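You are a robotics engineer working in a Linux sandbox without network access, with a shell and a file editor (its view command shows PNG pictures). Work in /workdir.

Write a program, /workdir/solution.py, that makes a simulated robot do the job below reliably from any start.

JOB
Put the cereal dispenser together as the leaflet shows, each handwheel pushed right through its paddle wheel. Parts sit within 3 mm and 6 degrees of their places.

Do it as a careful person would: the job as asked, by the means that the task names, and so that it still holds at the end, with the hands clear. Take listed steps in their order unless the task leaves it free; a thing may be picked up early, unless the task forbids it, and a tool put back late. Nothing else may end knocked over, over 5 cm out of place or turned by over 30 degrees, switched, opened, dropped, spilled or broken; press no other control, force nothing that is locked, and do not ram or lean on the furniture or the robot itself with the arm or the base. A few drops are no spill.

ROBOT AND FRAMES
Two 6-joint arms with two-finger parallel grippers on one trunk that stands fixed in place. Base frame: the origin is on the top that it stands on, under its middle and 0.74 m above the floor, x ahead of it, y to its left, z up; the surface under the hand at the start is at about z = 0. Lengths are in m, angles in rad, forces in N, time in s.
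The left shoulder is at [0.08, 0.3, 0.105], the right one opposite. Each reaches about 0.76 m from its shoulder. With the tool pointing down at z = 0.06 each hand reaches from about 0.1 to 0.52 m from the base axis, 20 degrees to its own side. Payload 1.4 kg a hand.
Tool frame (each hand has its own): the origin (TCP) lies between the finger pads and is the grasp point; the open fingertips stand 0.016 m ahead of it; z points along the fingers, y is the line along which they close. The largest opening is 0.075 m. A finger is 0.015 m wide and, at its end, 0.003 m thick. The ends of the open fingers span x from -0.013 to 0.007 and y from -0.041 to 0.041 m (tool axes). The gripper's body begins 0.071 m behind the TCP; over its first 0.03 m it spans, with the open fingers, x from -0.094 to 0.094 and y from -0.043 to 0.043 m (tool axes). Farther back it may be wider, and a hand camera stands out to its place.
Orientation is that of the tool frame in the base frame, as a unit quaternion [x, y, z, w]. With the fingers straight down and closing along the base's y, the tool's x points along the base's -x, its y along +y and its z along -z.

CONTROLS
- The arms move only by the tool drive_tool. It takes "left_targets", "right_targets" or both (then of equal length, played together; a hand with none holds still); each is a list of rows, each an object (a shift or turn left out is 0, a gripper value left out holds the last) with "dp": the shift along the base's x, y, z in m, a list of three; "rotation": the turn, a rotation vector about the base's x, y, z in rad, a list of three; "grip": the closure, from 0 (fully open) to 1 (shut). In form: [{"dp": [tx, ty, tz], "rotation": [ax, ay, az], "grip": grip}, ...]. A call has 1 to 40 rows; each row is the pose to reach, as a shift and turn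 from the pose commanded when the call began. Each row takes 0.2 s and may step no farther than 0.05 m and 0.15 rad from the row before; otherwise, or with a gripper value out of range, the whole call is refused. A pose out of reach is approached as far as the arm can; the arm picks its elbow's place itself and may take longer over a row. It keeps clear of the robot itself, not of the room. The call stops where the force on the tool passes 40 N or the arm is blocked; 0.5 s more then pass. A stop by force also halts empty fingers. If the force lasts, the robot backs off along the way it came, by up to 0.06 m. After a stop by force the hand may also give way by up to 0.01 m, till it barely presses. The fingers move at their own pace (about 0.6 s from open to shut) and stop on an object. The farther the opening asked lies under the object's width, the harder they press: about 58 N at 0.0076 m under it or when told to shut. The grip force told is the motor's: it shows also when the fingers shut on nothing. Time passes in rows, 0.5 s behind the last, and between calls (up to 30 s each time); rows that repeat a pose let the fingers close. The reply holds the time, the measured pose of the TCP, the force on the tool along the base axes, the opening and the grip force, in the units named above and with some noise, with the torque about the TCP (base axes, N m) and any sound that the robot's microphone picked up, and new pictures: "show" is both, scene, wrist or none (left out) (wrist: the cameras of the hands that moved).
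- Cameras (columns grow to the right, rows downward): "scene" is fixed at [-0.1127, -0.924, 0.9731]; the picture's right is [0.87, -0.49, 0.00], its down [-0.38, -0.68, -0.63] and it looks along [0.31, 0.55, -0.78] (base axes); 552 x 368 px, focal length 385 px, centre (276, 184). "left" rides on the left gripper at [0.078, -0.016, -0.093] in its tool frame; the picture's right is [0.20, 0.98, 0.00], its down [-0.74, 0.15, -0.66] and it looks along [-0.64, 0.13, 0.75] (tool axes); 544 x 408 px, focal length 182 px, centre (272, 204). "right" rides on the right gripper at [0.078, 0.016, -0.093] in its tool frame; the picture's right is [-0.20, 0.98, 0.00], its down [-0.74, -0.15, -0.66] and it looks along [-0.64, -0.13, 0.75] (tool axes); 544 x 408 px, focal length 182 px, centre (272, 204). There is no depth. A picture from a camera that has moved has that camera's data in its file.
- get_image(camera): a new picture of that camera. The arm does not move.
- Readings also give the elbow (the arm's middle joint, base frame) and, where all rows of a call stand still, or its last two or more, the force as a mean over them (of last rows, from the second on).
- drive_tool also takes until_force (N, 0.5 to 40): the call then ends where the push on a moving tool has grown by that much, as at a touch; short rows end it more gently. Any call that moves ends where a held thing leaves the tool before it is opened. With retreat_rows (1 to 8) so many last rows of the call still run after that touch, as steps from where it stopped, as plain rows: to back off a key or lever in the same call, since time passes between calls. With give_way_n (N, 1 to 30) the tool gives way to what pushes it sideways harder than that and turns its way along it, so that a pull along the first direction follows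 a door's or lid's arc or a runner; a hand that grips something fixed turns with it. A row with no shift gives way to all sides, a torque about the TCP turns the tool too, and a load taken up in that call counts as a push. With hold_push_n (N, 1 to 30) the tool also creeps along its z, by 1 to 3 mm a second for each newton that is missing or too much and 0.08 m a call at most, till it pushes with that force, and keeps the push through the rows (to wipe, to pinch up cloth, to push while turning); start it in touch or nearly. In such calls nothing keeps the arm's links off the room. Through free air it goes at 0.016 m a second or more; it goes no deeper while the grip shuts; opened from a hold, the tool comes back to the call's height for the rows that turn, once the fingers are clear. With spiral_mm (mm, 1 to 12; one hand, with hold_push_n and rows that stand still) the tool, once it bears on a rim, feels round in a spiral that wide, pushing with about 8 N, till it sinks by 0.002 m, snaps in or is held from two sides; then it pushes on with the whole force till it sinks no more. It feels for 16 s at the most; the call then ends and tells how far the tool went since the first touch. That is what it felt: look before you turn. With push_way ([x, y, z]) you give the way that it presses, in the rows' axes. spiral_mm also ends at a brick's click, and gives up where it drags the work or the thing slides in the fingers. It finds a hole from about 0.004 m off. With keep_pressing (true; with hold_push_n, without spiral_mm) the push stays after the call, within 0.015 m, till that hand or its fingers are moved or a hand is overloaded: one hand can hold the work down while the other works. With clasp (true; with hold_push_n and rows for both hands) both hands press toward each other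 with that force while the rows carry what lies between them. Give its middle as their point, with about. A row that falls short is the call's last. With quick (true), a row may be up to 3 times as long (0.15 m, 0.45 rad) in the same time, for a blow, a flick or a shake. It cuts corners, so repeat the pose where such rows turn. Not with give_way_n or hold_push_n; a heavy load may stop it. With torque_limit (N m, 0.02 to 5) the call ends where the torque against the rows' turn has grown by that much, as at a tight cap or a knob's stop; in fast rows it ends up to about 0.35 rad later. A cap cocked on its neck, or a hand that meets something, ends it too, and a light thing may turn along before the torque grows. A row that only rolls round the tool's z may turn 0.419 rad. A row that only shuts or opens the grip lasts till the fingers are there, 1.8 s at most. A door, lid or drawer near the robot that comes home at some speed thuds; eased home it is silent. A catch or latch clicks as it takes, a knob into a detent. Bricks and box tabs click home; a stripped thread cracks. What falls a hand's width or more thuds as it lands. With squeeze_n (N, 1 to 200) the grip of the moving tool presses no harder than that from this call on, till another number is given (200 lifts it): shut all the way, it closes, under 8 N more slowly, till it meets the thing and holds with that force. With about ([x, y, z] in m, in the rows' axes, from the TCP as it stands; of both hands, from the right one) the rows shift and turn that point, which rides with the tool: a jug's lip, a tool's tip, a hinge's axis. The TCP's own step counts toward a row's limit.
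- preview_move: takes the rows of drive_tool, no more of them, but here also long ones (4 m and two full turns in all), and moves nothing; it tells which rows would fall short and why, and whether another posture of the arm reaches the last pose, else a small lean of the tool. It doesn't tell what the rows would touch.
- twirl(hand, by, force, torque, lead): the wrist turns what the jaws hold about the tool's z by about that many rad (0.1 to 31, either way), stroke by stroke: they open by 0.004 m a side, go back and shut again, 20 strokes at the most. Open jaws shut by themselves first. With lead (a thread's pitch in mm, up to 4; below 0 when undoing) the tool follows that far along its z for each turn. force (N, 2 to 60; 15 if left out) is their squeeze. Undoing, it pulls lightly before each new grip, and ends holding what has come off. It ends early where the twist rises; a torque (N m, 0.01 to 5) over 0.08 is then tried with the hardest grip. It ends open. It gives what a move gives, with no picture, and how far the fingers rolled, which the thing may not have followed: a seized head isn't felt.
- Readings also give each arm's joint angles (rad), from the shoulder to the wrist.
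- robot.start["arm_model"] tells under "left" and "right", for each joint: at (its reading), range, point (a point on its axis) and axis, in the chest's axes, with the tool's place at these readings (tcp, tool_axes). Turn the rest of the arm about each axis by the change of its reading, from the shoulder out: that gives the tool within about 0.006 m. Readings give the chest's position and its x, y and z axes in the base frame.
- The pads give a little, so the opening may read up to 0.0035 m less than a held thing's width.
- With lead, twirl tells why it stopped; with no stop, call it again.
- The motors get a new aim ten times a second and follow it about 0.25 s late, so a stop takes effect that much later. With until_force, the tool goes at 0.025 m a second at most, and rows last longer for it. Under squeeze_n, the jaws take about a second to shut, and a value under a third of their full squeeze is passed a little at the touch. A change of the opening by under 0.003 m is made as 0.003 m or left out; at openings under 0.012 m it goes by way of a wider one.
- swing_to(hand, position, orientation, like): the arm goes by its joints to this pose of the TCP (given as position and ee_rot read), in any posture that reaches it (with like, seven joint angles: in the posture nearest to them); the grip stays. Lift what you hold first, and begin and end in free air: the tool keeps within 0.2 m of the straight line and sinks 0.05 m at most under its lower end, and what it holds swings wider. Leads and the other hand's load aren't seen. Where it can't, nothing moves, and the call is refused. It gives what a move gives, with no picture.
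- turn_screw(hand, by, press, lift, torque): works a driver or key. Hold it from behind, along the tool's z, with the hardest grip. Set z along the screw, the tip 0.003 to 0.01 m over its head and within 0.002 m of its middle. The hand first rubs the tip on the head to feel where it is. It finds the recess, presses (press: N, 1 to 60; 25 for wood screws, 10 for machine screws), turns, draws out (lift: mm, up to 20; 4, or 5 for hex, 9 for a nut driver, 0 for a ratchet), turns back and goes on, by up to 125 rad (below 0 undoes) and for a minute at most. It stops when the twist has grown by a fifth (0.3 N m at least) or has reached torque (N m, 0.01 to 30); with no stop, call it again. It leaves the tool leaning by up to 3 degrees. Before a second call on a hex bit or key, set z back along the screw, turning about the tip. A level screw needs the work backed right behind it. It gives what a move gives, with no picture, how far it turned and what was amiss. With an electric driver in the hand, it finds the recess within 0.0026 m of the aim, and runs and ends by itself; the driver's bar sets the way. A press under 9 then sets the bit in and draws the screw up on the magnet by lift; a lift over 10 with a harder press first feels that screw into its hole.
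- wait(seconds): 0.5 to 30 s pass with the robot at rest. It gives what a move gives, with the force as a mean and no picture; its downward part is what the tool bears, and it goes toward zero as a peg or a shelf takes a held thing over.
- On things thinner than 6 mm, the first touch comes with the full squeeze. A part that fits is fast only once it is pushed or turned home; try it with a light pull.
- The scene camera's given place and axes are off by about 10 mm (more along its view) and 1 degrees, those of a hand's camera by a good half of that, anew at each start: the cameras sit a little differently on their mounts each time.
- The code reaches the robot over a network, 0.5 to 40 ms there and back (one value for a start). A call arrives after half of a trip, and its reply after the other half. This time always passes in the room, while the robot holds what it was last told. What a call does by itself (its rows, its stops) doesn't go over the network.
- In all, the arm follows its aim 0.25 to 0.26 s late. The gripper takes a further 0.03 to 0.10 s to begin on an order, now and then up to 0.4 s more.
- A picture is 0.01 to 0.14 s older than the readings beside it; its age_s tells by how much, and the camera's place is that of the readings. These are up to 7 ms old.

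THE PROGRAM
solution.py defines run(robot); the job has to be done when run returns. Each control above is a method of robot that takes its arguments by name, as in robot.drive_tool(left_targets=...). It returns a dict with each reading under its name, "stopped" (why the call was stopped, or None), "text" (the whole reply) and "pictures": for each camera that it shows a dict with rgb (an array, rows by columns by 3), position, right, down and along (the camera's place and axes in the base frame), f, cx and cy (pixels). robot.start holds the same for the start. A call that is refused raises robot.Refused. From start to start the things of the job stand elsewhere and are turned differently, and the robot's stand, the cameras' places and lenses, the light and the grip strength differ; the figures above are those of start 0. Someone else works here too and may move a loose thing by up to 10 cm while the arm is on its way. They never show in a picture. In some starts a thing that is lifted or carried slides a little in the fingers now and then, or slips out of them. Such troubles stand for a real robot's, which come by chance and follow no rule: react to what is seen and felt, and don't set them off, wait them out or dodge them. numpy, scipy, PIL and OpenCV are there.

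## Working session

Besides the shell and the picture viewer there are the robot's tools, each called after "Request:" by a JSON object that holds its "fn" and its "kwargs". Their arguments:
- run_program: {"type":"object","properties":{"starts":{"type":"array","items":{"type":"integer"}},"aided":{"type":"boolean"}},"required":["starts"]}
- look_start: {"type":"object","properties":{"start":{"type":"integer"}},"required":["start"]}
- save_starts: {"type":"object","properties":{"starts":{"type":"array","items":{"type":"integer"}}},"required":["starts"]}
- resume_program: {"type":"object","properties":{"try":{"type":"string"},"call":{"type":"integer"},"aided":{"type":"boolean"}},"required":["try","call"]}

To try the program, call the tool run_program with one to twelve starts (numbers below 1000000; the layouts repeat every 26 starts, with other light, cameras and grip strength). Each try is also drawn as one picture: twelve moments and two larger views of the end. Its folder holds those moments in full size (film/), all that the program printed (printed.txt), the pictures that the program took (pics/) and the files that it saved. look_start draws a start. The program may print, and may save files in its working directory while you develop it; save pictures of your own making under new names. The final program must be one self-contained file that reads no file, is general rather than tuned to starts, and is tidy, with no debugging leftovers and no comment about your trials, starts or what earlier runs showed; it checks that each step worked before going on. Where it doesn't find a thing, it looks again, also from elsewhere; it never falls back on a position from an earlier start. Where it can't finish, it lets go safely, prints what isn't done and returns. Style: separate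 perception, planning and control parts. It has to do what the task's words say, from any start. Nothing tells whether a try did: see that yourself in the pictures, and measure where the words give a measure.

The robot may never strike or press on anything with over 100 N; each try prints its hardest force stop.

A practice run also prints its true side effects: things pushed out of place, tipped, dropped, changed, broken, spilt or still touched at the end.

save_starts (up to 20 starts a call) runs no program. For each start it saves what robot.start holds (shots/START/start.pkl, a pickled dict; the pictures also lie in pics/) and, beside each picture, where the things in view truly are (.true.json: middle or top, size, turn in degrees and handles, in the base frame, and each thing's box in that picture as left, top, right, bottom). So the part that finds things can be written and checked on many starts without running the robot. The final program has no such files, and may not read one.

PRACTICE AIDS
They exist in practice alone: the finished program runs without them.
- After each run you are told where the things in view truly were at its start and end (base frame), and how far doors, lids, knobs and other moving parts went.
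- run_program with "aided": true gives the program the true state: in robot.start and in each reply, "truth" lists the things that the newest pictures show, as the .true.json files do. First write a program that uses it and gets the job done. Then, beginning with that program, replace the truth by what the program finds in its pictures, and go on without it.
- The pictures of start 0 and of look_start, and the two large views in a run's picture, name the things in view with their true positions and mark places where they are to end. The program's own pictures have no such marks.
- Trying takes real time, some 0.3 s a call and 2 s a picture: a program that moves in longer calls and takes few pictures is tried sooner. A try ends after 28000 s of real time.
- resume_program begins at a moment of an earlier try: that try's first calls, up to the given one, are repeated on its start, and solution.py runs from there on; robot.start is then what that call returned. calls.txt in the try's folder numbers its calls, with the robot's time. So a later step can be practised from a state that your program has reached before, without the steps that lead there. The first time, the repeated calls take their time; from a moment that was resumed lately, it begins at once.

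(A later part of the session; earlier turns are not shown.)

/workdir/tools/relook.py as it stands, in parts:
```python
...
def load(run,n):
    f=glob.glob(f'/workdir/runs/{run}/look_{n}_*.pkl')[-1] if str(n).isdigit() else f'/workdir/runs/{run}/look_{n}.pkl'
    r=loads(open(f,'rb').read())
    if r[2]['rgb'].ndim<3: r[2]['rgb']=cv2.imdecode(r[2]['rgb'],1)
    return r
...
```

```bash
cd /workdir; cat src/d_parts.py
```

```text
# ======================================================================================
# The parts: how they look, lie and may be held
# ======================================================================================

def turns(rotate, count):
    return turned(rotate(np.arange(count) * 2 * np.pi / count))


class Grasp:
    """The tool's pose in a part's axes, with the width gripped and the opening to come in with.

    A grasp that is only planned keeps the full margins; one that has been made needs just a share of them.
    """

    def __init__(self, pose, width, opening, cost=0.0, margins=1.0):
        self.pose, self.width, self.opening, self.cost, self.margins = pose, width, opening, cost, margins

    def release(self):
        return min(self.opening, self.width + 13 * MM)


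def pinches(spot, depth, width, opening, leans, best_lean=0, cost=0.0):
    """Grasps that close along the spot's y, with the fingertips that far below it, at each lean."""
    tip = np.array([(6, 0, 16), (-3, 0, 16), (-11, 0, 11), (-29, 0, -11), (-65, 0, -51)])
    found = []
    for lean in leans:
        rotation = rot_y(-lean * DEG) @ FINGERS_DOWN
        height = -depth - (tip @ rotation.T)[:, 2].min()
        back = -(rotation @ [-1, 0, 16 - min(depth / 2, 8)])[0]
        found.append(Grasp(spot @ at(back, 0, height, rotation), width * MM, opening * MM, cost + ((lean - best_lean) / 40) ** 2))
    return found


class Kind:
    """What alike parts share.

    Lies are the poses in which such a part rests on the table, the usual one first; marks are spots of a known colour.
    The fingers may come at it slanted sideways by one of the slants; it then tips up as they close.
    """

    def __init__(self, shape, symmetries, lies, grasps, marks=None, slants=(0,)):
        self.shape, self.symmetries, self.lies, self.grasps = shape, symmetries, lies, grasps
        self.slants, self.skin = np.array(slants) * DEG, shape.skin()
        corners = shape.triangles.reshape(-1, 3)
        self.middle = (corners.min(0) + corners.max(0)) / 2
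        self.radius = norm(corners - self.middle).max()
        self.marks = marks or [(shape.colour, self.middle)]

    def nearest_lie(self, pose):
        lies = np.concatenate([lie @ self.symmetries for lie in self.lies])
        return lies[np.argmax(lies[:, 2, :3] @ pose[2, :3])]

    def level(self, pose):
        """The resting pose nearest to a pose."""
        lie = self.nearest_lie(pose)
        turn = pose[:3, :3] @ lie[:3, :3].T
        flat = rot_z(np.arctan2(turn[1, 0] - turn[0, 1], turn[0, 0] + turn[1, 1]))
        return frame(np.r_[pose[:2, 3], lie[2, 3]], flat @ lie[:3, :3])

    def tipped(self, pose):
        return np.max((self.lies[0] @ self.symmetries)[:, 2, :3] @ pose[2, :3]) < 0.7

    def headings(self, lie, step):
        """The turns on the table that make a difference to a part that lies like this."""
        alike = np.sum((lie @ self.symmetries @ inverse(lie))[:, 2, 2] > 0.999)
        return np.arange(0, 2 * np.pi / alike - 1e-6, step)


ACROSS = turned(rot_z(np.pi / 2))
WINDOW_X, PIN_X, HOLE_Z, KNOB_RADIUS, KNOB_FACE = 60, 128, 51, 17, -42.3


def stand_kind():
    s = Shape("steel")
    s.block(139.7, 62.1, 3.7, 16, bevel=2.8)
    s.keep_clear(140, 62, 0, 20)
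    for side in (-1, 1):
        s.block(8.6, 29, 16, 109.4, at(side * PIN_X), caps=(0, 1), unseen=(0,), bevel=0.8)
        s.loft([(circle(4.9, 12), 109.4), (circle(4.9, 12), 130)], at(side * PIN_X), caps=(0, 1), round_sides=True,
               unseen=(0,), bevel=2)
        s.block(89.4, 1.35, 16, 19.8, at(0, side * 43), caps=(0, 1))
        s.block(1.35, 29.4, 16, 19.8, at(side * 103), caps=(0, 1))
        s.block(27.9, 6.3, 5.1, 16.15, at(side * WINDOW_X, -56), colour="green" if side > 0 else "orange")
        s.keep_clear(8.5, 28.5, 18, 110, side * PIN_X)
        s.keep_clear(5, 5, 110, 130, side * PIN_X)
    grasps = [g for side in (-1, 1) for turn in turns(rot_z, 2)
              for g in pinches(at(side * PIN_X, 0, 109.5) @ ACROSS @ turn, 35, 17.2, 45, range(-30, 51, 10))]
    marks = [("orange", np.array([-WINDOW_X, -56, 16]) * MM), ("green", np.array([WINDOW_X, -56, 16]) * MM)]
    return Kind(s, turns(rot_z, 1), [at()], grasps, marks)


def tray_kind():
    s = Shape("black")
    outer, inner = square(100, 39.9, 7.1), square(97.6, 37.5, 4.7)
    s.loft([(outer, 0), (outer, 20), (inner, 20), (inner, 2.5)], round_sides=True, soft=(0, 1, 2), unseen=(3,), bevel=(7.5, 1.1, 1.1, 0))
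    s.keep_clear(100, 40, 0, 2.5)
    s.keep_walls_clear(100, 40, 2.5, 20)
    grasps = [g for turn in turns(rot_z, 2) for x in (0, -15, 15, -45, 45)
              for g in pinches(at(x, 38.8, 20) @ turn, 10.5, 2.5, 30, range(-40, 41, 10), 0, (x / 30) ** 2)]
    grasps += [g for turn in turns(rot_z, 2)
               for g in pinches(at(98.5, 0, 20) @ ACROSS @ turn, 10.5, 2.5, 30, range(-30, 41, 10), 0, 1.5)]
    return Kind(s, turns(rot_z, 2), [at()], grasps, slants=(0, -8, 8, -16, 16))


def bridge_kind():
    s = Shape("black")
    edge = [(-140, -22), (-96, -22), (-96, -36), (-24, -36), (-24, -18), (24, -18), (24, -36), (96, -36), (96, -22), (140, -22)]
    outline = np.array(edge + [(-x, -y) for x, y in edge])
    s.loft([(outline, -5.8), (outline, 5.8)], solid=False)
    for facing in (-1, 1):
        s.plate(24, 18, 6 * facing, facing=facing)
        for side in (-1, 1):
            s.plate(22, 22, 6 * facing, at(side * 118), facing)
            s.mark(circle(5.5, 12), at(side * PIN_X, 0, 6 * facing, rot_x((1 - facing) * np.pi / 2)))
            for bar in (-1, 1):
                s.plate(36, 6.9, 6 * facing, at(side * WINDOW_X, bar * 29.1), facing)
                s.plate(6.9, 22.2, 6 * facing, at(side * WINDOW_X + bar * 29.1), facing)
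    for side in (-1, 1):
        s.loft([(square(22.2, 22.2), 5.8), (square(22.2, 22.2), -5.8)], at(side * WINDOW_X), caps=(1, -1), solid=False)
        s.keep_clear(36, 36, -6, 6, side * WINDOW_X)
        s.keep_clear(22, 22, -6, 6, side * 118)
    s.keep_clear(24, 18, -6, 6)
    symmetries = np.concatenate([turns(rot_z, 2), turns(rot_z, 2) @ turned(rot_x(np.pi))])
    return Kind(s, symmetries, [at(z=6)], pinches(at(z=6), 10.5, 36, 58, range(-30, 31, 10), -10),
                slants=(0, -6, 6, -12, 12))


def chute_kind():
    s = Shape("white")
    outer, inner, spout, bore = square(29, 29, 3.7), square(25.9, 25.9, 0.5), square(20.4, 20.4, 1), square(17.5, 17.5, 0.5)
    s.loft([(spout, 0), (spout, 16), (outer, 16), (outer, 66), (inner, 66), (inner, 26), (bore, 16), (bore, 0)],
           caps=(0, 0), round_sides=True, unseen=(1, 5, 6))
    for side in (-1, 1):
        s.mark(circle(4.5, 12), at(0, side * 29, HOLE_Z, rot_x(-side * np.pi / 2)))
    s.keep_walls_clear(29, 29, 16, 66)
    s.keep_clear(21, 21, 0, 16)
    grasps = [g for turn in turns(rot_z, 4)[:2] for g in pinches(at(z=66) @ turn, 22, 58, 75, [*range(-60, 61, 10), 90], 5)]
    grasps += [g for turn in turns(rot_z, 4)[:2] for flip in turns(rot_z, 2)
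               for g in pinches(turn @ at(0, 27.5, 66) @ flip, 14, 3.1, 28, range(-20, 21, 10), 0, 2.0)]
    on_side = at(0, 33, 29, rot_x(90 * DEG))
    return Kind(s, turns(rot_z, 2), [at(), on_side, on_side @ ACROSS], grasps)


def paddle_kind():
    s = Shape("red")
    s.loft([(circle(7.3, 12), -25.3), (circle(7.3, 12), 25.3)], ALONG_Y, round_sides=True)
    for turn in turns(rot_z, 6):
        s.block(6.75, 1.1, -19.25, 19.25, ALONG_Y @ turn @ at(14.05))
    for side in (-1, 1):
        s.mark(circle(4.4, 12), at(0, side * 25.3, 0, rot_x(-side * np.pi / 2)))
    s.keep_clear(12, 25, -19, 19)
    s.keep_clear(21, 19, -3, 3)
    symmetries = np.concatenate([turns(rot_y, 6), turns(rot_y, 6) @ turned(rot_z(np.pi))])
    return Kind(s, symmetries, [at(z=18.7), at(0, 0, 26, rot_x(63 * DEG))],
                pinches(at(z=18.5) @ ACROSS, 11, 22.7, 40, range(-40, 51, 10), 0))


def handwheel_kind(colour):
    s = Shape(colour)
    s.loft([(circle(KNOB_RADIUS), KNOB_FACE), (circle(KNOB_RADIUS), -21.4)], ALONG_Y, round_sides=True, bevel=2.6)
    s.loft([(circle(7, 12), -21.4), (circle(7, 12), -18.7)], ALONG_Y, caps=(0, 1), round_sides=True, unseen=(0,))
    s.loft([(circle(4.07, 12), -18.7), (circle(4.07, 12), 39), (circle(2.7, 12), 42.5)], ALONG_Y, caps=(0, 1),
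           round_sides=True, soft=(1, 2), colour="steel")
    s.keep_clear(15, 11, -15, 15, 0, -32)
    s.keep_clear(4, 32, -4, 4, 0, 10.5)
    grasps = [g for turn in turns(rot_z, 2)
              for g in pinches(at(0, -34, 5) @ ACROSS @ turn, 11, 34.4, 56, range(-30, 51, 10), 0)]
    lies = [at(z=KNOB_RADIUS), at(0, 0, -KNOB_FACE, rot_x(90 * DEG))]
    return Kind(s, turns(rot_y, 24), lies, grasps, [(colour, np.array([0, -32, 0]) * MM)])


def hopper_kind():
    s = Shape("haze", clear=True)
    s.loft([(square(half, half), z) for half, z in ((25.5, 0), (25.5, 11.8), (47.5, 39.5), (47.5, 130), (44.6, 130))], caps=(0, 0))
    s.keep_walls_clear(47.5, 47.5, 30, 130)
    s.keep_clear(28, 28, 0, 30)
    grasps = [g for turn in turns(rot_z, 2) for g in pinches(at(0, 46, 130) @ turn, 24, 2, 30, range(-50, 51, 10), 20)]
    grasps += pinches(at(25, 0, 5, rot_y(90 * DEG)) @ at(rotation=rot_z(np.pi)), 34, 51, 72, (0,), cost=3.0)
    return Kind(s, turns(rot_z, 4), [at(), at(0, 65, 47.5, rot_x(90 * DEG))], grasps)


def lid_kind(colour):
    s = Shape(colour)
    plug = square(43.7, 43.7, 3.4)
    s.loft([(plug, 0), (plug, 8.4)], round_sides=True, unseen=(1,), bevel=(1.8, 0))
    s.block(48.3, 48.3, 8.4, 11.1, bevel=0.3)
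    s.loft([(circle(9.2), 11.1), (circle(9.5), 23.5), (circle(11.8), 28.2), (circle(11.8), 32)], caps=(0, 1), round_sides=True,
           soft=(1, 2), bevel=(0, 0, 0, 0.8))
    s.keep_clear(48.5, 48.5, 0, 10)
    s.keep_clear(9, 9, 10, 32)
    grasps = [g for turn in turns(rot_z, 24)[:6] for g in pinches(at(z=32) @ turn, 17, 22, 48, range(-50, 51, 10), 20)]
    return Kind(s, turns(rot_z, 4), [at()], grasps, [(colour, np.array([0, 0, 11]) * MM)])


def finger_shape(hand, opening):
    """The fingers as their camera sees them; the carriage and the body only hide."""
    s, half = Shape("finger"), opening / MM / 2
    for side in (-1, 1):
        root = -67 if side == -SIDES[hand] else -61.5
        rings = [(np.array([(6, 0.3), (6, thick), (6 - wide, thick), (6 - wide, hollow)]) + [0, half], z)
                 for z, wide, thick, hollow in ((root, 85, 23.3, 3.2), (-50.5, 71, 23.8, 3.2), (-10.6, 35.4, 7.3, 0.8),
                                                (11, 16.7, 3.3, 0), (16, 8.9, 2.4, -0.2))]
        s.loft([((ring * [1, side])[::side], z) for ring, z in rings], round_sides=True, soft=(4,), unseen=(0, 1, 2, 3))
    count = len(s.edges)
    s.block(8, 20, -80, -60.5, at(-2, -SIDES[hand] * (half - 17)))
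    s.block(20, 14, -80, -60, at(-70, SIDES[hand] * (half + 10)))
    s.block(47, 49, -100, -70, at(-44))
    s.edges, s.outline_only = s.edges[:count], s.outline_only[:count]
    return s
```

```bash
cd /workdir; cat > tools/rel.py <<'E'
"""rel.py run a b : true places of the dispenser's parts in the stand's frame at each look"""
import sys,pickle,glob,re,numpy as np
d=sorted(glob.glob('/workdir/runs/%s*'%sys.argv[1]))[0]; a,b=map(int,sys.argv[2:4]); names=sys.argv[4].split(',')
class U(pickle.Unpickler):
    def persistent_load(s,p): return None
    def find_class(s,m,n):
        if m.startswith(('numpy','builtins','copyreg','collections')): return super().find_class(m,n)
        return type(n,(),{})
st=None
for f in sorted(glob.glob(d+'/look_*.pkl'),key=lambda f:int(f.split('_')[-2])):
    n=int(f.split('_')[-2])
    if n>b or n<a-40: continue
    T=U(open(f,'rb')).load()[-1] or []
    st=([t for t in T if 'stand' in t['name']]+[st])[0]
    if n<a: continue
    y=np.radians(st['yaw']); R=np.array([[np.cos(y),np.sin(y),0],[-np.sin(y),np.cos(y),0],[0,0,1]])
    out=[]
    for t in T:
        p=R@(np.array(t['centre'])-[*st['centre'][:2],0])*1000
        if any(k in t['name'] for k in names) and abs(p[0])<120 and abs(p[1])<60 and p[2]>100: out.append('%s %s y%d t%d'%(t['name'][:8],p.round().astype(int),(t['yaw']-st['yaw']+45)%90-45,t['tilt']))
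    print(n,st['centre'][:2],' | '.join(out))
E
python3 tools/rel.py 053_start286 341 404 hopper,paddle,handw,chute; python3 tools/rel.py 053_start284 391 446 hopper,paddle,handw,chute
```

```text
341 [0.299, -0.223] dispense [-59   1 139] y0 t0 | paddle w [-59   2 157] y0 t90 | orange h [-59  -9 157] y-5 t91 | dispense [ 60   1 139] y0 t0 | paddle w [ 61   2 157] y0 t90 | green ha [ 60  -9 157] y0 t91
343 [0.299, -0.223] dispense [-59   1 139] y0 t0 | paddle w [-59   2 157] y0 t90 | orange h [-59  -9 157] y-5 t91 | dispense [ 60   1 139] y0 t0 | paddle w [ 61   2 157] y0 t90
345 [0.299, -0.223] dispense [-59   1 139] y0 t0 | paddle w [-59   2 157] y0 t90 | orange h [-59  -9 157] y-5 t91 | dispense [ 60   1 139] y0 t0 | paddle w [ 61   2 157] y0 t90
347 [0.299, -0.223] dispense [-59   1 139] y0 t0 | paddle w [-59   2 157] y0 t90 | orange h [-59  -9 157] y-5 t91 | dispense [ 60   1 139] y0 t0 | paddle w [ 61   2 157] y0 t90
352 [0.299, -0.223] dispense [-59   1 139] y0 t0 | paddle w [-59   2 157] y0 t90 | orange h [-59  -9 157] y-5 t91 | dispense [ 60   1 139] y0 t0 | paddle w [ 61   2 157] y0 t90
354 [0.299, -0.223] dispense [-59   1 139] y0 t0 | paddle w [-59   2 157] y0 t90 | orange h [-59  -9 157] y-5 t91 | dispense [ 60   1 139] y0 t0 | paddle w [ 61   2 157] y0 t90 | green ha [ 60  -9 157] y0 t91
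355 [0.299, -0.223] dispense [-59   1 139] y0 t0 | paddle w [-59   2 157] y0 t90 | orange h [-59  -9 157] y-5 t91 | dispense [ 60   1 139] y0 t0 | paddle w [ 61   2 157] y0 t90 | green ha [ 60  -9 157] y0 t91
357 [0.299, -0.223] dispense [-59   1 139] y0 t0 | paddle w [-59   2 157] y0 t90 | orange h [-59  -9 157] y-5 t91 | cereal h [-51   0 263] y1 t1 | dispense [ 60   1 139] y0 t0 | paddle w [ 61   2 157] y0 t90 | green ha [ 60  -9 157] y0 t91
363 [0.299, -0.223] dispense [-59   1 139] y0 t0 | paddle w [-59   2 157] y0 t90 | orange h [-59  -9 157] y-5 t91 | cereal h [-59   0 243] y0 t1 | dispense [ 60   1 139] y0 t0 | paddle w [ 61   2 157] y0 t90 | green ha [ 60  -9 157] y0 t91
368 [0.299, -0.223] dispense [-61   1 139] y0 t0 | paddle w [-60   2 157] y0 t90 | orange h [-61  -9 157] y-6 t91 | cereal h [-59   3 237] y0 t1 | dispense [ 61   1 139] y0 t0 | paddle w [ 61   2 157] y0 t90 | green ha [ 61  -9 157] y0 t91
373 [0.299, -0.223] dispense [-61   1 139] y0 t0 | paddle w [-61   2 157] y0 t90 | orange h [-61 -16 157] y-7 t92 | cereal h [-62   3 237] y0 t2 | dispense [ 61   1 139] y0 t0 | paddle w [ 61   2 157] y0 t90 | green ha [ 61  -9 157] y0 t91
376 [0.299, -0.223] dispense [-61   1 139] y0 t0 | paddle w [-61   2 157] y0 t90 | orange h [-61 -16 157] y-7 t92 | cereal h [-59   0 242] y0 t1 | dispense [ 61   1 139] y0 t0 | paddle w [ 61   2 157] y0 t90 | green ha [ 61  -9 157] y0 t91
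378 [0.299, -0.223] dispense [-61   1 139] y0 t0 | paddle w [-61   2 157] y0 t90 | orange h [-61 -16 157] y-7 t92 | cereal h [-58   0 241] y0 t1 | dispense [ 61   1 139] y0 t0 | paddle w [ 61   2 157] y0 t90 | green ha [ 61  -9 157] y0 t91
380 [0.299, -0.223] dispense [-61   1 139] y0 t0 | paddle w [-61   2 157] y0 t90 | orange h [-61 -16 157] y-7 t92 | cereal h [-59   2 243] y0 t1 | dispense [ 61   1 139] y0 t0 | paddle w [ 61   2 157] y0 t90 | green ha [ 61  -9 157] y0 t91
385 [0.299, -0.223] dispense [-60   2 140] y0 t2 | paddle w [-60   3 158] y1 t92 | orange h [-60 -14 158] y2 t89 | cereal h [-60   5 237] y0 t1 | dispense [ 61   1 139] y0 t0 | paddle w [ 61   0 157] y0 t90 | green ha [ 61 -11 157] y0 t92
389 [0.299, -0.223] dispense [-60   1 139] y0 t0 | paddle w [-60   2 157] y-1 t90 | orange h [-60 -15 157] y-6 t92 | cereal h [-59   0 242] y0 t1 | dispense [ 61   1 139] y0 t0 | paddle w [ 61   0 157] y0 t90 | green ha [ 61 -11 157] y0 t92
394 [0.299, -0.223] dispense [-59   1 139] y-1 t0 | paddle w [-59   1 157] y-1 t90 | orange h [-59 -16 157] y-7 t92 | cereal h [-59  -1 233] y0 t1 | dispense [ 61   1 139] y0 t0 | paddle w [ 61   0 157] y0 t90 | green ha [ 61 -11 157] y0 t92
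396 [0.299, -0.223] dispense [-59   1 139] y0 t0 | paddle w [-59   1 157] y-1 t90 | orange h [-59 -15 157] y-6 t92 | cereal h [-58   0 231] y0 t1 | dispense [ 61   1 139] y0 t0 | paddle w [ 61   0 157] y0 t90 | green ha [ 61 -11 157] y0 t92
401 [0.299, -0.223] dispense [-59   1 139] y0 t0 | paddle w [-59   1 157] y-1 t90 | orange h [-59 -16 157] y-6 t92 | cereal h [-59   1 231] y0 t0 | dispense [ 61   1 139] y0 t0 | paddle w [ 61   0 157] y0 t90 | green ha [ 61 -11 157] y0 t92
404 [0.299, -0.223] dispense [-59   1 139] y0 t0 | paddle w [-59   1 157] y-1 t90 | orange h [-59 -16 157] y-6 t92 | cereal h [-59   1 231] y0 t0 | dispense [ 61   1 139] y0 t0 | paddle w [ 61   0 157] y0 t90 | green ha [ 61 -11 157] y0 t92
391 [0.286, -0.198] dispense [-59   1 139] y1 t0 | paddle w [-59   2 157] y1 t90 | orange h [-59 -10 157] y-1 t91 | dispense [ 60   2 139] y0 t0 | paddle w [ 60   2 157] y0 t90
393 [0.286, -0.198] dispense [-59   1 139] y1 t0 | paddle w [-59   2 157] y1 t90 | orange h [-59 -10 157] y-1 t91 | dispense [ 61   2 139] y0 t0 | paddle w [ 61   3 157] y0 t90 | green ha [ 62  -8 156] y0 t90
402 [0.286, -0.198] dispense [-59   1 139] y1 t0 | paddle w [-59   2 157] y1 t90 | orange h [-59 -10 157] y-1 t91 | dispense [ 61   2 139] y0 t0 | paddle w [ 61   3 157] y0 t90 | green ha [ 62  -8 157] y0 t91
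404 [0.286, -0.198] dispense [-59   1 139] y1 t0 | paddle w [-59   2 157] y1 t90 | orange h [-59 -10 157] y-1 t91 | dispense [ 61   2 139] y0 t0 | paddle w [ 61   3 157] y0 t90
406 [0.286, -0.198] dispense [-59   1 139] y1 t0 | paddle w [-59   2 157] y1 t90 | orange h [-59 -10 157] y-1 t91 | dispense [ 61   2 139] y0 t0 | paddle w [ 61   3 157] y0 t90
408 [0.286, -0.198] dispense [-59   1 139] y1 t0 | paddle w [-59   2 157] y1 t90 | orange h [-59 -10 157] y-1 t91 | dispense [ 61   2 139] y0 t0 | paddle w [ 61   3 157] y0 t90
413 [0.286, -0.198] dispense [-59   1 139] y1 t0 | paddle w [-59   2 157] y1 t90 | orange h [-59 -10 157] y-1 t91 | dispense [ 61   2 139] y0 t0 | paddle w [ 61   3 157] y0 t90
415 [0.286, -0.198] dispense [-59   1 139] y1 t0 | paddle w [-59   2 157] y1 t90 | orange h [-59 -10 157] y-1 t91 | dispense [ 61   2 139] y0 t0 | paddle w [ 61   3 157] y0 t90 | green ha [ 62  -8 157] y0 t91
416 [0.286, -0.198] dispense [-59   1 139] y1 t0 | paddle w [-59   2 157] y1 t90 | orange h [-59 -10 157] y-1 t91 | dispense [ 61   2 139] y0 t0 | paddle w [ 61   3 157] y0 t90 | green ha [ 62  -8 157] y0 t91
418 [0.286, -0.198] dispense [-59   1 139] y1 t0 | paddle w [-59   2 157] y1 t90 | orange h [-59 -10 157] y-1 t91 | cereal h [-38 -18 268] y2 t0 | dispense [ 61   2 139] y0 t0 | paddle w [ 61   3 157] y0 t90 | green ha [ 62  -8 157] y0 t91
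421 [0.286, -0.198] dispense [-59   1 139] y1 t0 | paddle w [-59   1 157] y1 t90 | orange h [-59 -10 157] y0 t91 | cereal h [-59  -1 241] y1 t1 | dispense [ 61   2 139] y0 t0 | paddle w [ 61   3 157] y0 t90 | green ha [ 62  -8 157] y0 t91
424 [0.286, -0.198] dispense [-59   1 139] y1 t0 | paddle w [-59   1 157] y1 t90 | orange h [-59 -10 157] y0 t91 | cereal h [-60   0 242] y1 t1 | dispense [ 61   2 139] y0 t0 | paddle w [ 61   3 157] y0 t90 | green ha [ 62  -8 157] y0 t91
429 [0.286, -0.198] dispense [-60   1 139] y0 t0 | paddle w [-60   1 157] y0 t90 | orange h [-60 -13 157] y0 t91 | cereal h [-59   1 236] y0 t0 | dispense [ 59   2 139] y0 t0 | paddle w [ 58   2 157] y0 t90 | green ha [ 59 -10 157] y-1 t91
431 [0.286, -0.198] dispense [-60   2 139] y0 t0 | paddle w [-60   2 157] y1 t90 | orange h [-60 -12 157] y0 t91 | cereal h [-60   0 231] y1 t1 | dispense [ 59   2 139] y0 t0 | paddle w [ 58   2 157] y0 t90 | green ha [ 59 -10 157] y-1 t91
435 [0.286, -0.198] dispense [-60   1 139] y0 t0 | paddle w [-60   2 157] y1 t90 | orange h [-60 -12 157] y0 t91 | cereal h [-60   1 231] y1 t0 | dispense [ 59   2 139] y0 t0 | paddle w [ 58   2 157] y0 t90 | green ha [ 59 -10 157] y-1 t91
438 [0.286, -0.198] dispense [-60   1 139] y0 t0 | paddle w [-60   2 157] y1 t90 | orange h [-60 -12 157] y0 t91 | cereal h [-60   1 231] y1 t0 | dispense [ 59   2 139] y0 t0 | paddle w [ 58   2 157] y0 t90 | green ha [ 59 -10 157] y-1 t91
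441 [0.286, -0.198] dispense [-60   1 139] y0 t0 | paddle w [-60   2 157] y1 t90 | orange h [-60 -12 157] y0 t91 | cereal h [-60   1 231] y1 t0 | dispense [ 59   2 139] y0 t0 | paddle w [ 58   2 157] y0 t90 | green ha [ 59 -10 157] y-1 t91
443 [0.286, -0.198] dispense [-60   1 139] y0 t0 | paddle w [-60   2 157] y1 t90 | orange h [-60 -12 157] y0 t91 | cereal h [-60   1 231] y1 t0 | dispense [ 59   2 139] y0 t0 | paddle w [ 58   2 157] y0 t90 | green ha [ 59 -10 157] y-1 t91
444 [0.286, -0.198] dispense [-60   1 139] y0 t0 | paddle w [-60   2 157] y1 t90 | orange h [-60 -12 157] y0 t91 | cereal h [-60   1 231] y1 t0 | dispense [ 59   2 139] y0 t0 | paddle w [ 58   2 157] y0 t90 | green ha [ 59 -10 157] y-1 t91
446 [0.286, -0.198] dispense [-60   1 139] y0 t0 | paddle w [-60   2 157] y1 t90 | orange h [-60 -12 157] y0 t91 | cereal h [-60   1 231] y1 t0 | dispense [ 59   2 139] y0 t0 | paddle w [ 58   2 157] y0 t90 | green ha [ 59 -10 157] y-1 t91
```

```bash
cd /workdir; cat src/g_sight.py; sed -n 1,223p src/f_world.py
```

```text
# ======================================================================================
# Perception: following and finding the parts in a picture
# ======================================================================================

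TABLE_LOW, TABLE_HIGH = np.array([-0.06, -0.92]), np.array([0.6, 0.41])
LEAFLET_X, LEAFLET_Y = 0.47, -0.25
FIT_FLOOR, FINGER_FLOOR = spread(0.2, 0.12), spread(0.5, 1.0)
STRAYS = {"held": [spread((3, 0.4, 3), (0.7, 5, 0.7)), spread((7, 1, 7), (2.5, 14, 2.5))],
          "lying": [spread((3, 3, 0.3), (0.3, 0.3, 3)), spread((10, 10, 0.3), (0.3, 0.3, 10))],
          "seated": [spread(2, 3), spread(6, 8)]}
ENOUGH_SUPPORT = {"haze": 0.3, "steel": 0.33}


def open_table(spots):
    """Whether places on the table are clear of the robot's trunk and of where the leaflet stands."""
    behind = (spots[..., 0] > LEAFLET_X) & (spots[..., 1] > LEAFLET_Y)
    return np.all((spots > TABLE_LOW) & (spots < TABLE_HIGH), -1) & (norm(spots) > 0.07) & ~behind


def convincing(fit, strictness=1.0):
    enough = ENOUGH_SUPPORT.get(fit.shape.colour, 0.33) * strictness
    return fit.size >= 14 and fit.support >= enough and not fit.unproven.any()


class Sight:
    """One picture, from the scene camera or a hand's."""

    def __init__(self, world, name, picture):
        self.world, self.name, self.view, self.camera = world, name, View(picture), world.cameras[name]
        self.tool = world.tools.get(name)
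        self.fits = {}

    def seen(self, pose):
        return inverse(self.camera.pose()) @ pose

    def calibrate_mount(self):
        """Learns from the fingers' outline how the camera sits on its gripper; it is least sure along its view."""
        believed, fingers = self.camera.local, finger_shape(self.name, self.tool.opening)
        held = [Screen(part.kind.shape, self.seen(part.pose())) for part in self.world.known() if part.parent is self.tool]
        deviation = np.sqrt(np.diag(self.world.belief.covariance)[self.camera.slots][2])
        tries = []
        for depth in (0, -1.8, 1.8) if deviation > 3 * MM else (0,):
            self.camera.local = believed @ frame(depth * deviation * UP)
            twists = self.tool.twists() - adjoint(self.camera.local) @ self.camera.twists()
            doubt = self.world.belief.doubt(twists, FINGER_FLOOR)
            tries.append((Fit(self.view, fingers, inverse(self.camera.local), doubt, held), self.camera.local, twists))
        fit, local, twists = max(tries, key=lambda entry: entry[0].evidence)
        self.camera.local = local if convincing(fit, 1.3) else believed
        if convincing(fit, 1.3):
            self.world.belief.learn(twists, fit, FINGER_FLOOR)
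        return fit

    def mask_robot(self, cell=4):
        view, balls = self.view, []
        for hand, tool in self.world.tools.items():
            centres, radii = arm_balls(hand, tool.joints(), tool.opening)
            balls += list(np.c_[centres, radii + 9 * MM][-len(LINK_RADII) if hand == self.name else 0:])
            balls += [np.r_[arm_chain(hand, tool.joints())[0][1], 0.075], np.r_[arm_root(hand) - 0.06 * UP, 0.055]]
        centres, radii = carry(self.seen(at()), np.array(balls)[:, :3]), np.array(balls)[:, 3]
        rays = unit(view.rays(np.mgrid[0:view.size[0]:cell, 0:view.size[1]:cell].T + cell / 2)).astype(np.float32)
        along = rays @ centres.T.astype(np.float32)
        touched = (along > 0) & (along ** 2 > norm(centres) ** 2 - radii ** 2) & (norm(centres) > 1.05 * radii)
        depths = np.where(touched, along * rays[..., 2:], 9.0).min(-1).astype(np.float32)
        depths = cv2.resize(depths, view.size, interpolation=cv2.INTER_NEAREST)
        if self.tool:
            gripper = np.zeros(depths.shape, np.uint8)
            view.paint(gripper, carry(inverse(self.camera.local), finger_shape(self.name, self.tool.opening).triangles), 1)
            depths[cv2.dilate(gripper, np.ones((3, 3), np.uint8)) > 0] = 0
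        view.cover_with(depths)

    def in_view(self, part):
        """Roughly how many pixels across the part looks, or 0 if it is out of the picture."""
        middle = carry(self.seen(part.pose()), part.kind.middle)
        slack = np.arcsin(min(part.kind.radius / norm(middle), 1))
        inside = np.all(np.arctan2(np.abs(middle[:2]), middle[2]) < np.arctan(self.view.size / 2 / self.view.f) + slack)
        return 2 * self.view.f * slack * inside

    def screens(self, part):
        mine = carry(self.seen(part.pose()), part.kind.middle)
        found = []
        for other in self.world.known():
            pose = self.seen(other.pose())
            middle = carry(pose, other.kind.middle)
            gap = norm(unit(middle) - unit(mine)) - other.kind.radius / norm(middle) - part.kind.radius / norm(mine)
            if other is not part and gap < 0.1 and not (part.kind.shape.clear and other.kind is part.kind and other.parent is None):
                found.append(Screen(other.kind.shape, pose))
        return found

    def errors(self, part):
        """The twist of a part against the camera for each of the belief's errors."""
        return part.twists() - adjoint(inverse(self.seen(part.pose()))) @ self.camera.twists()

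    def fit(self, part, stray=np.zeros(6), aligned=False):
        doubt = self.world.belief.doubt(self.errors(part), FIT_FLOOR) + part.looseness(stray)
        fit = Fit(self.view, part.kind.shape, self.seen(part.pose()), doubt, self.screens(part), aligned)
        fit.unproven &= not part.seated()
        return fit

    def learn(self, part, fit):
        self.world.belief.learn(self.errors(part), fit, FIT_FLOOR)
        self.fits[part] = fit
        part.credit += fit.evidence
        if self.tool:
            part.misses, part.sightings = 0, part.sightings + 1
        if part.name == "chute" and not part.seated():
            self.check_holes(part)

    def check_holes(self, chute):
        """A chute looks alike from all four sides but for the holes in two walls, which break their even shading."""
        pose = self.seen(chute.pose())
        screens = [Screen(chute.kind.shape, pose)] + self.screens(chute)
        x, z = np.mgrid[-14:15:2, -10:11:2].reshape(2, -1)
        core, smooth = np.hypot(x, z) < 5, np.c_[x ** 0, x, z, x * x, x * z, z * z]
        for k, turn in enumerate(turns(rot_z, 4)):
            for face, rough, weight in ((29.1, 0.06, 1.0), (25.8, 0.13, 0.4)):
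                spots = carry(pose @ turn, np.c_[x, np.full(len(x), face), HOLE_Z + z] * MM)
                shown, pixels = self.view.shows(spots), self.view.pixels(spots)
                for screen in screens:
                    shown[shown] = ~screen.hides(spots[shown])
                sharpness = np.linalg.svd(np.linalg.lstsq(smooth[:, :3], pixels, rcond=None)[0][1:])[1][1]
                if shown[core].all() and shown.mean() > 0.7 and sharpness > 0.22:
                    shades = self.view.sample(self.view.logs, pixels)
                    uneven = norm(shades - smooth @ np.linalg.lstsq(smooth[shown], shades[shown], rcond=None)[0])[core]
                    vote = 2 * ramp(np.log(np.sqrt(np.mean(uneven ** 2)) / rough + 1e-6), -0.6, 0.6) - 1
                    chute.holes_seen += (-1) ** k * vote * weight * min(sharpness / 0.6, 1)
        if chute.holes_seen < 0:
            chute.turn_axes(ACROSS)
            chute.holes_seen *= -1

    def strays(self, part, fit):
        """Ways in which a part may have moved: its pose against its parent, the doubt of that, and how unlikely it is."""
        here, (near, far) = part.local, STRAYS["held" if part.held() else "seated" if part.parent else "lying"]
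        found = [(here, near, 1), (here, far, 2)]
        if part.held():
            down = unit(-part.parent.pose()[2, :3] * [1, 0, 1])
            found += [(shifted(here, down * slide * MM), 0.4 * near, 1) for slide in (4, 8)]
        if part.held() and not convincing(fit):
            found += [(turned(rot_y(angle * DEG)) @ here, far, 3) for angle in (-50, -25, 25, 50)]
        if fit.support > 0.2:
            slides = [here @ frame(axis * slide * MM) for axis in np.eye(3)[fit.unproven] for slide in range(-96, 97, 12)]
            fixed = 1 if part.held() else 2
            found += [(pose, near, 2) for pose in slides if abs(pose[fixed, 3] - here[fixed, 3]) < 0.3 * apart(pose, here)]
        return found

    def track_stray(self, part, fit):
        """Takes the part to have moved if that suits the picture clearly better, along the unproven axes if there are any."""
        merit = (lambda tried: tried.proofs[fit.unproven].min()) if fit.unproven.any() else lambda tried: tried.evidence
        best, least = (part.local, np.zeros(6)), max(merit(fit), 0)
        for part.local, stray, unlikely in self.strays(part, fit):
            moved = self.fit(part, stray)
            same_size = min(fit.size / max(moved.size, 1), 1) if convincing(fit, 1.15) else 1
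            weighed = (same_size * merit(moved) - 1 - 2 * unlikely) / (1 + 0.12 * unlikely)
            if convincing(moved, 1.15) and moved.size > 30 and weighed > least:
                best, least = (part.local, stray), weighed
        part.local = best[0]
        part.loosen(best[1])
        return self.fit(part) if best[1].any() else fit

    def follow(self, part, watched):
        """Corrects the belief by where the part shows. A watched one, or a loose one that fits badly, may have moved."""
        fit = self.fit(part)
        plain, poor = fit.size > 40 and fit.contour.share_seen > 0.45, not convincing(fit, 1.15)
        if (watched and (poor or not part.kind.shape.clear)) if part.seated() else (watched or plain and poor):
            fit = self.track_stray(part, fit)
        if convincing(fit):
            self.learn(part, fit)
        elif plain:
            part.misses += 1
            part.credit -= 0.2 * fit.size
        return fit

    def unexplained(self, colour, part):
        """The pixels of this colour that belong to neither the robot nor another known part."""
        taken = (self.view.cover < 0.25).astype(np.uint8)
        for other in self.world.known():
            if other is not part and other in self.fits and (other.kind is part.kind or not other.kind.shape.clear):
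                self.view.paint(taken, carry(self.seen(other.pose()), other.kind.shape.triangles), 1)
        taken = cv2.dilate(taken, np.ones((5, 5), np.uint8))
        return (self.view.colours[colour] > 0.5) & (taken == 0) & (self.view.cover > 8)

    def on_table(self, pixels, height):
        pose = self.camera.pose()
        rays = self.view.rays(pixels) @ pose[:3, :3].T
        return pose[:3, 3] + rays * ((height - pose[2, 3]) / np.minimum(rays[..., 2:], -1e-3))

    def seeds(self, part, colour, height):
        """Places at that height over the table where a patch of the colour shows."""
        mask = self.unexplained(colour, part)
        spots = self.on_table(np.c_[columns, rows], height)[:, :2]
        mask[rows, columns] = open_table(spots)
        scale = lambda spot: self.view.f / carry(self.seen(at()), spot)[..., 2].clip(0.05)
        if colour == "haze":
            grid = np.mgrid[0.08:0.57:0.045, -0.8:0.35:0.045, height:1:9].reshape(3, -1).T
            grid = grid[self.view.shows(carry(self.seen(at()), grid)) & (scale(grid) > 270) & open_table(grid[:, :2])]
            pixels = self.view.pixels(carry(self.seen(at()), grid))
            if not len(grid):
                return []
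            filled = self.view.sample(cv2.blur(mask.astype(np.float32), (21, 21)), pixels)
            return [grid[k] for k in np.argsort(-filled)[:24] if filled[k] > 0.25]
        _, _, stats, centres = cv2.connectedComponentsWithStats(mask.astype(np.uint8))
        spots = self.on_table(centres[1:], height)
        areas = stats[1:, cv2.CC_STAT_AREA] / scale(spots) ** 2
        fitting = (areas > 1e-4) & (areas < 6 * part.kind.radius ** 2) & (stats[1:, cv2.CC_STAT_AREA] > 15)
        return [spots[k] for k in np.argsort(-areas) if fitting[k]][:6]

    def guesses(self, part, lies):
        """Poses in which the part might lie by the patches of its colour, the likeliest first."""
        kind, ranked = part.kind, []
        step = np.clip(0.012 / kind.radius, 6 * DEG, 20 * DEG)
        for lie in lies:
            for colour, mark in kind.marks:
                mark = carry(lie, mark)
                for seed in self.seeds(part, colour, mark[2]):
                    distance = carry(self.seen(at()), seed)[2]
                    shifts = shift_grid(np.clip(self.view.f * min(0.5 * kind.radius, 0.03) / distance, 5, 40), 9)
                    best = (0.0, None)
                    for yaw in kind.headings(lie, step):
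                        pose = frame(seed - rot_z(yaw) @ mark, rot_z(yaw)) @ lie
                        contour = Contour(self.view, kind.shape, self.seen(pose), [], 50)
                        if contour.share_seen > 0.3 and len(contour.points) > 10:
                            scores = contour.likeness(shifts) / np.sqrt(contour.length.sum())
                            if scores.max() > best[0]:
                                pixel = self.view.pixels(carry(self.seen(at()), seed)) + shifts[scores.argmax()]
                                best = (scores.max(), shifted(pose, self.on_table(pixel, mark[2]) - seed))
                    if best[1] is not None:
                        ranked.append(best)
        return [pose for _, pose in sorted(ranked, key=lambda guess: -guess[0])]

    def find(self, part, lies):
        """Looks all over the picture for a part that is not where it was believed to be."""
        best, before = None, (part.parent, part.local, part.known, part.misses, self.world.belief.covariance.copy())
        others = [other for other in self.world.known() if other is not part and not other.held() and not other.misses]
        for guess in self.guesses(part, lies)[:2 + len(lies)]:
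            part.lay(guess, 8, 6)
            mistaken = not self.tool and any(kind is part.kind and apart(pose, guess) < 0.04 for kind, pose in self.world.bare_spots)
            if not mistaken and not any(part.overlaps(other) or other.overlaps(part) for other in others):
                fit = self.fit(part, aligned=True)
                likely = convincing(fit, 1.2) and fit.contour.share_seen > 0.3
                if likely and open_table((self.camera.pose() @ fit.pose)[:2, 3]) and (best is None or fit.evidence > best[0].evidence):
                    best = (fit, guess)
        part.parent, part.local, part.known, part.misses, self.world.belief.covariance = before
        if best:
            part.lay(best[1], 100, 30)
            part.sightings = part.credit = part.holes_seen = 0
            self.learn(part, best[0])
        return best is not None


class Eyes:
    """Takes pictures and keeps the belief about the parts up to date."""

    def __init__(self, robot, world):
        self.robot, self.world, self.views = robot, world, {}

    def would_show(self, hand, tool, parts):
        """How much of each of these parts' edges a hand's camera would see from a tool pose."""
        mount = self.world.cameras[hand].local
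        poses = {part: inverse(mount) @ (part.local if part.parent is self.world.tools[hand] else inverse(tool) @ part.pose())
                 for part in self.world.known() if part.parent or part in parts}
        screens = {part: Screen(part.kind.shape, pose) for part, pose in poses.items()}
        return np.array([Contour(self.views[hand], part.kind.shape, poses[part],
                                 [screens[other] for other in screens if other is not part], 40).length.sum() for part in parts])

    def look(self, camera, watched=()):
        return self.study(camera, self.robot.get_image(camera=camera)["pictures"][camera], watched)

    def study(self, camera, picture, watched=()):
        sight = Sight(self.world, camera, picture)
        if sight.tool:
            sight.calibrate_mount()
        sight.mask_robot()
        self.views[camera] = sight.view
        faint = lambda part: part.kind.shape.colour in ENOUGH_SUPPORT
        for part in sorted(self.world.known(), key=lambda part: (part in watched, faint(part), -sight.in_view(part))):
            if sight.in_view(part) > 15 and (sight.tool or not part.kind.shape.clear):
                sight.follow(part, part in watched)
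        absent = set()
        for part in sorted(self.world.parts, key=lambda part: (faint(part), not part.known)):
            if any(other.parent is part for other in sight.fits):
                part.misses = 0
            astray = part.known and part.misses and part.parent is None and part not in sight.fits
            if (astray or not part.known) and (sight.tool or not part.kind.shape.clear):
                if part.kind in absent or not sight.find(part, part.kind.lies if part.fallen else part.kind.lies[:1]):
                    absent.add(part.kind)
                    if part.known and part.misses > 1 and sight.tool:
                        self.world.forget(part)
        self.world.drop_doubles()
        return sight


# ======================================================================================
# Perception: what is believed about the arms, the cameras and the parts (a Kalman filter)
# ======================================================================================

class Belief:
    """The joint covariance of the errors of everything that is estimated."""

    def __init__(self):
        self.covariance, self.members = np.zeros((0, 0)), []

    def enrol(self, member, deviations):
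        start = len(self.covariance)
        self.covariance = np.pad(self.covariance, (0, len(deviations)))
        self.members.append(member)
        slots = slice(start, len(self.covariance))
        self.covariance[slots, slots] = np.diag(deviations ** 2)
        return slots

    def change(self, slots, mapping, added):
        self.covariance[slots] = mapping @ self.covariance[slots]
        self.covariance[:, slots] = self.covariance[:, slots] @ mapping.T
        self.covariance[slots, slots] += added

    def doubt(self, twists, floor):
        return twists @ self.covariance @ twists.T + np.diag(floor ** 2)

    def learn(self, twists, fit, floor):
        weights, pull = fit.likelihood()
        gain = self.covariance @ twists.T @ np.linalg.inv(np.eye(6) + weights @ self.doubt(twists, floor))
        self.covariance -= gain @ weights @ twists @ self.covariance
        self.covariance = (self.covariance + self.covariance.T) / 2
        change = gain @ pull
        for member in self.members:
            member.correct(change[member.slots])


class Node:
    """A pose that is estimated relative to its parent, or to the robot's base if it has none."""

    def __init__(self, belief, parent, local, deviations):
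        self.belief, self.parent, self.local = belief, parent, local
        self.slots = belief.enrol(self, deviations)

    def pose(self):
        return self.local if self.parent is None else self.parent.pose() @ self.local

    def twists(self):
        """The twist of this pose, in its own axes, for each of the belief's errors."""
        if self.parent is None:
            out = np.zeros((6, len(self.belief.covariance)))
        else:
            out = adjoint(inverse(self.local)) @ self.parent.twists()
        out[:, self.slots] += np.eye(6)
        return out

    def correct(self, change):
        self.local = nudged(self.local, change)

    def looseness(self, deviations):
        """The covariance of a doubt given in the parent's axes; what a tool holds turns about the fingers."""
        back = inverse(self.local)
        root = adjoint(back if isinstance(self.parent, Tool) else turned(back[:3, :3])) * deviations
        return root @ root.T

    def loosen(self, deviations, kept=1.0):
        self.belief.change(self.slots, kept * np.eye(6), self.looseness(deviations))

    def put(self, parent, local, deviations):
        self.parent, self.local = parent, local
        self.loosen(deviations, kept=0.0)


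class Tool:
    """Where a tool truly is: its joints read wrong by a fixed part and by one that changes with posture."""

    FIXED = np.array([1.5, 1.5, 1.5, 1.8, 1.8, 2.5]) * DEG
    CHANGING = np.array([0.2, 0.3, 0.3, 0.35, 0.35, 0.35]) * DEG

    def __init__(self, belief, hand, q, opening):
        self.belief, self.hand, self.q, self.opening = belief, hand, q, opening
        self.errors = np.zeros(12)
        self.slots = belief.enrol(self, np.r_[self.FIXED, self.CHANGING])

    def misreading(self):
        return self.errors[:6] + self.errors[6:]

    def joints(self):
        return self.q + self.misreading()

    def pose(self):
        return tool_pose(self.hand, self.joints())

    def spare(self, q):
        """The joints' room in a true posture; their stops go by the readings."""
        return joint_room(q - self.misreading())

    def twists(self):
        out = np.zeros((6, len(self.belief.covariance)))
        out[:, self.slots] = np.tile(jacobian(self.hand, self.joints(), self.pose()), 2)
        return out

    def correct(self, change):
        self.errors += change

    def moved(self, q, opening):
        kept = np.exp(-min(0.02, 4 * norm(q - self.q)) - norm(q - self.q) / 1.2)
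        self.errors[6:] *= kept
        changing = slice(self.slots.start + 6, self.slots.stop)
        self.belief.change(changing, kept * np.eye(6), np.diag(self.CHANGING ** 2 * (1 - kept ** 2)))
        self.q, self.opening = q, opening


class Part(Node):
    """A part of the dispenser. Its parent is the tool that holds it or the part that it sits on."""

    def __init__(self, belief, name, kind):
        super().__init__(belief, None, at(), np.zeros(6))
        self.name, self.kind, self.known = name, kind, False
        self.misses = self.sightings = self.credit = self.holes_seen = self.times_moved = 0
        self.grasp, self.fallen = None, False

    def held(self):
        return isinstance(self.parent, Tool)

    def seated(self):
        return isinstance(self.parent, Part)

    def middle(self):
        return carry(self.pose(), self.kind.middle)

    def lay(self, pose, shift, turn):
        """Believes the part to lie on the table, within that many millimetres and degrees."""
        self.put(None, pose, spread((shift, shift, 0.3), (0.3, 0.3, turn)))
        self.known, self.misses = True, 0

    def unseat(self):
        """Believes the part to hang loosely where it is."""
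        self.put(None, self.pose(), spread(2, 2))

    def lose(self):
        """Believes the part to have fallen from where it was."""
        self.put(None, self.pose(), spread(50, 30))
        self.known, self.fallen = False, True

    def relabel(self, pose, wanted):
        """Takes that one of its alike orientations which brings the pose nearest to the wanted one."""
        self.turn_axes(self.kind.symmetries[np.argmin(angle_between(pose @ self.kind.symmetries, wanted))])

    def turn_axes(self, turn):
        self.local = self.local @ turn
        self.belief.change(self.slots, adjoint(inverse(turn)), 0.0)

    def overlaps(self, other):
        points = carry(inverse(other.pose()) @ self.pose(), self.kind.skin)
        low, high = other.kind.skin.min(0) + 4 * MM, other.kind.skin.max(0) - 4 * MM
        return np.mean(np.all((points > low - [0, 0, 0.01]) & (points < high), 1)) > 0.12


def joints_read(reply, hand):
    """The posture as the motors read it; the tool's pose tells it more steadily than the joints' angles."""
    return joints_for(hand, frame(reply[hand + "_position"], Rotation.from_quat(reply[hand + "_ee_rot"]).as_matrix()))


SPARE_HOPPERS = 2


class World:
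    """Everything that is believed. At first it has room for more hoppers than there are, as they are easily mistaken."""

    def __init__(self, start):
        self.belief = Belief()
        self.tools = {hand: Tool(self.belief, hand, joints_read(start, hand), start[hand + "_finger_gap"]) for hand in SIDES}
        self.cameras = {"scene": Node(self.belief, None, View(start["pictures"]["scene"]).told_pose, spread((9, 9, 15), 1.0))}
        for hand, tool in self.tools.items():
            mount = inverse(tool.pose()) @ View(start["pictures"][hand]).told_pose
            self.cameras[hand] = Node(self.belief, tool, mount, spread((4.5, 4.5, 7), 0.55))
        chute, paddle, hopper = chute_kind(), paddle_kind(), hopper_kind()
        kinds = [("stand", stand_kind()), ("tray", tray_kind()), ("bridge", bridge_kind())]
        for colour in ("orange", "green"):
            kinds += [("chute", chute), ("paddle wheel", paddle), ("hopper", hopper),
                      (colour + " handwheel", handwheel_kind(colour)), (colour + " lid", lid_kind(colour))]
        self.parts = [Part(self.belief, name, kind) for name, kind in kinds + SPARE_HOPPERS * [("hopper", hopper)]]
        self.rests, self.setbacks, self.bare_spots, self.caution = [], [], [], 1.0

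    def note(self, reply):
        for hand, tool in self.tools.items():
            tool.moved(joints_read(reply, hand), reply[hand + "_finger_gap"])

    def named(self, name):
        return [part for part in self.parts if part.name == name]

    def known(self):
        return [part for part in self.parts if part.known]

    def held(self):
        return [part for part in self.parts if part.held()]

    def forget(self, part):
        """Notes that a hand's camera has not found a part where it was believed to lie."""
        part.known = False
        self.bare_spots.append((part.kind, part.pose()))

    def drop_doubles(self):
        """Where two alike parts are believed to lie in one place, one of them has yet to be found."""
        for pair in combinations([part for part in self.known() if part.parent is None], 2):
            if pair[0].kind is pair[1].kind and norm(pair[0].middle() - pair[1].middle()) < 0.6 * pair[0].kind.radius:
                min(pair, key=lambda part: part.credit).known = False

    def best_hoppers(self):
        return sorted(self.named("hopper"), key=lambda part: -part.credit * part.known)[:2]

    def drop_spares(self):
        self.parts = [part for part in self.parts if part.name != "hopper" or part in self.best_hoppers()]

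    def missing(self):
        """The parts whose places are not known for sure."""
        parts = [part for part in self.parts if part.name != "hopper"] + self.best_hoppers()
        return [part for part in parts if not part.known or part.misses and part.parent is None or part.sightings < 1 + part.kind.shape.clear]

    def layout(self):
        return {part: part.pose() for part in self.known() if not part.held()}
```

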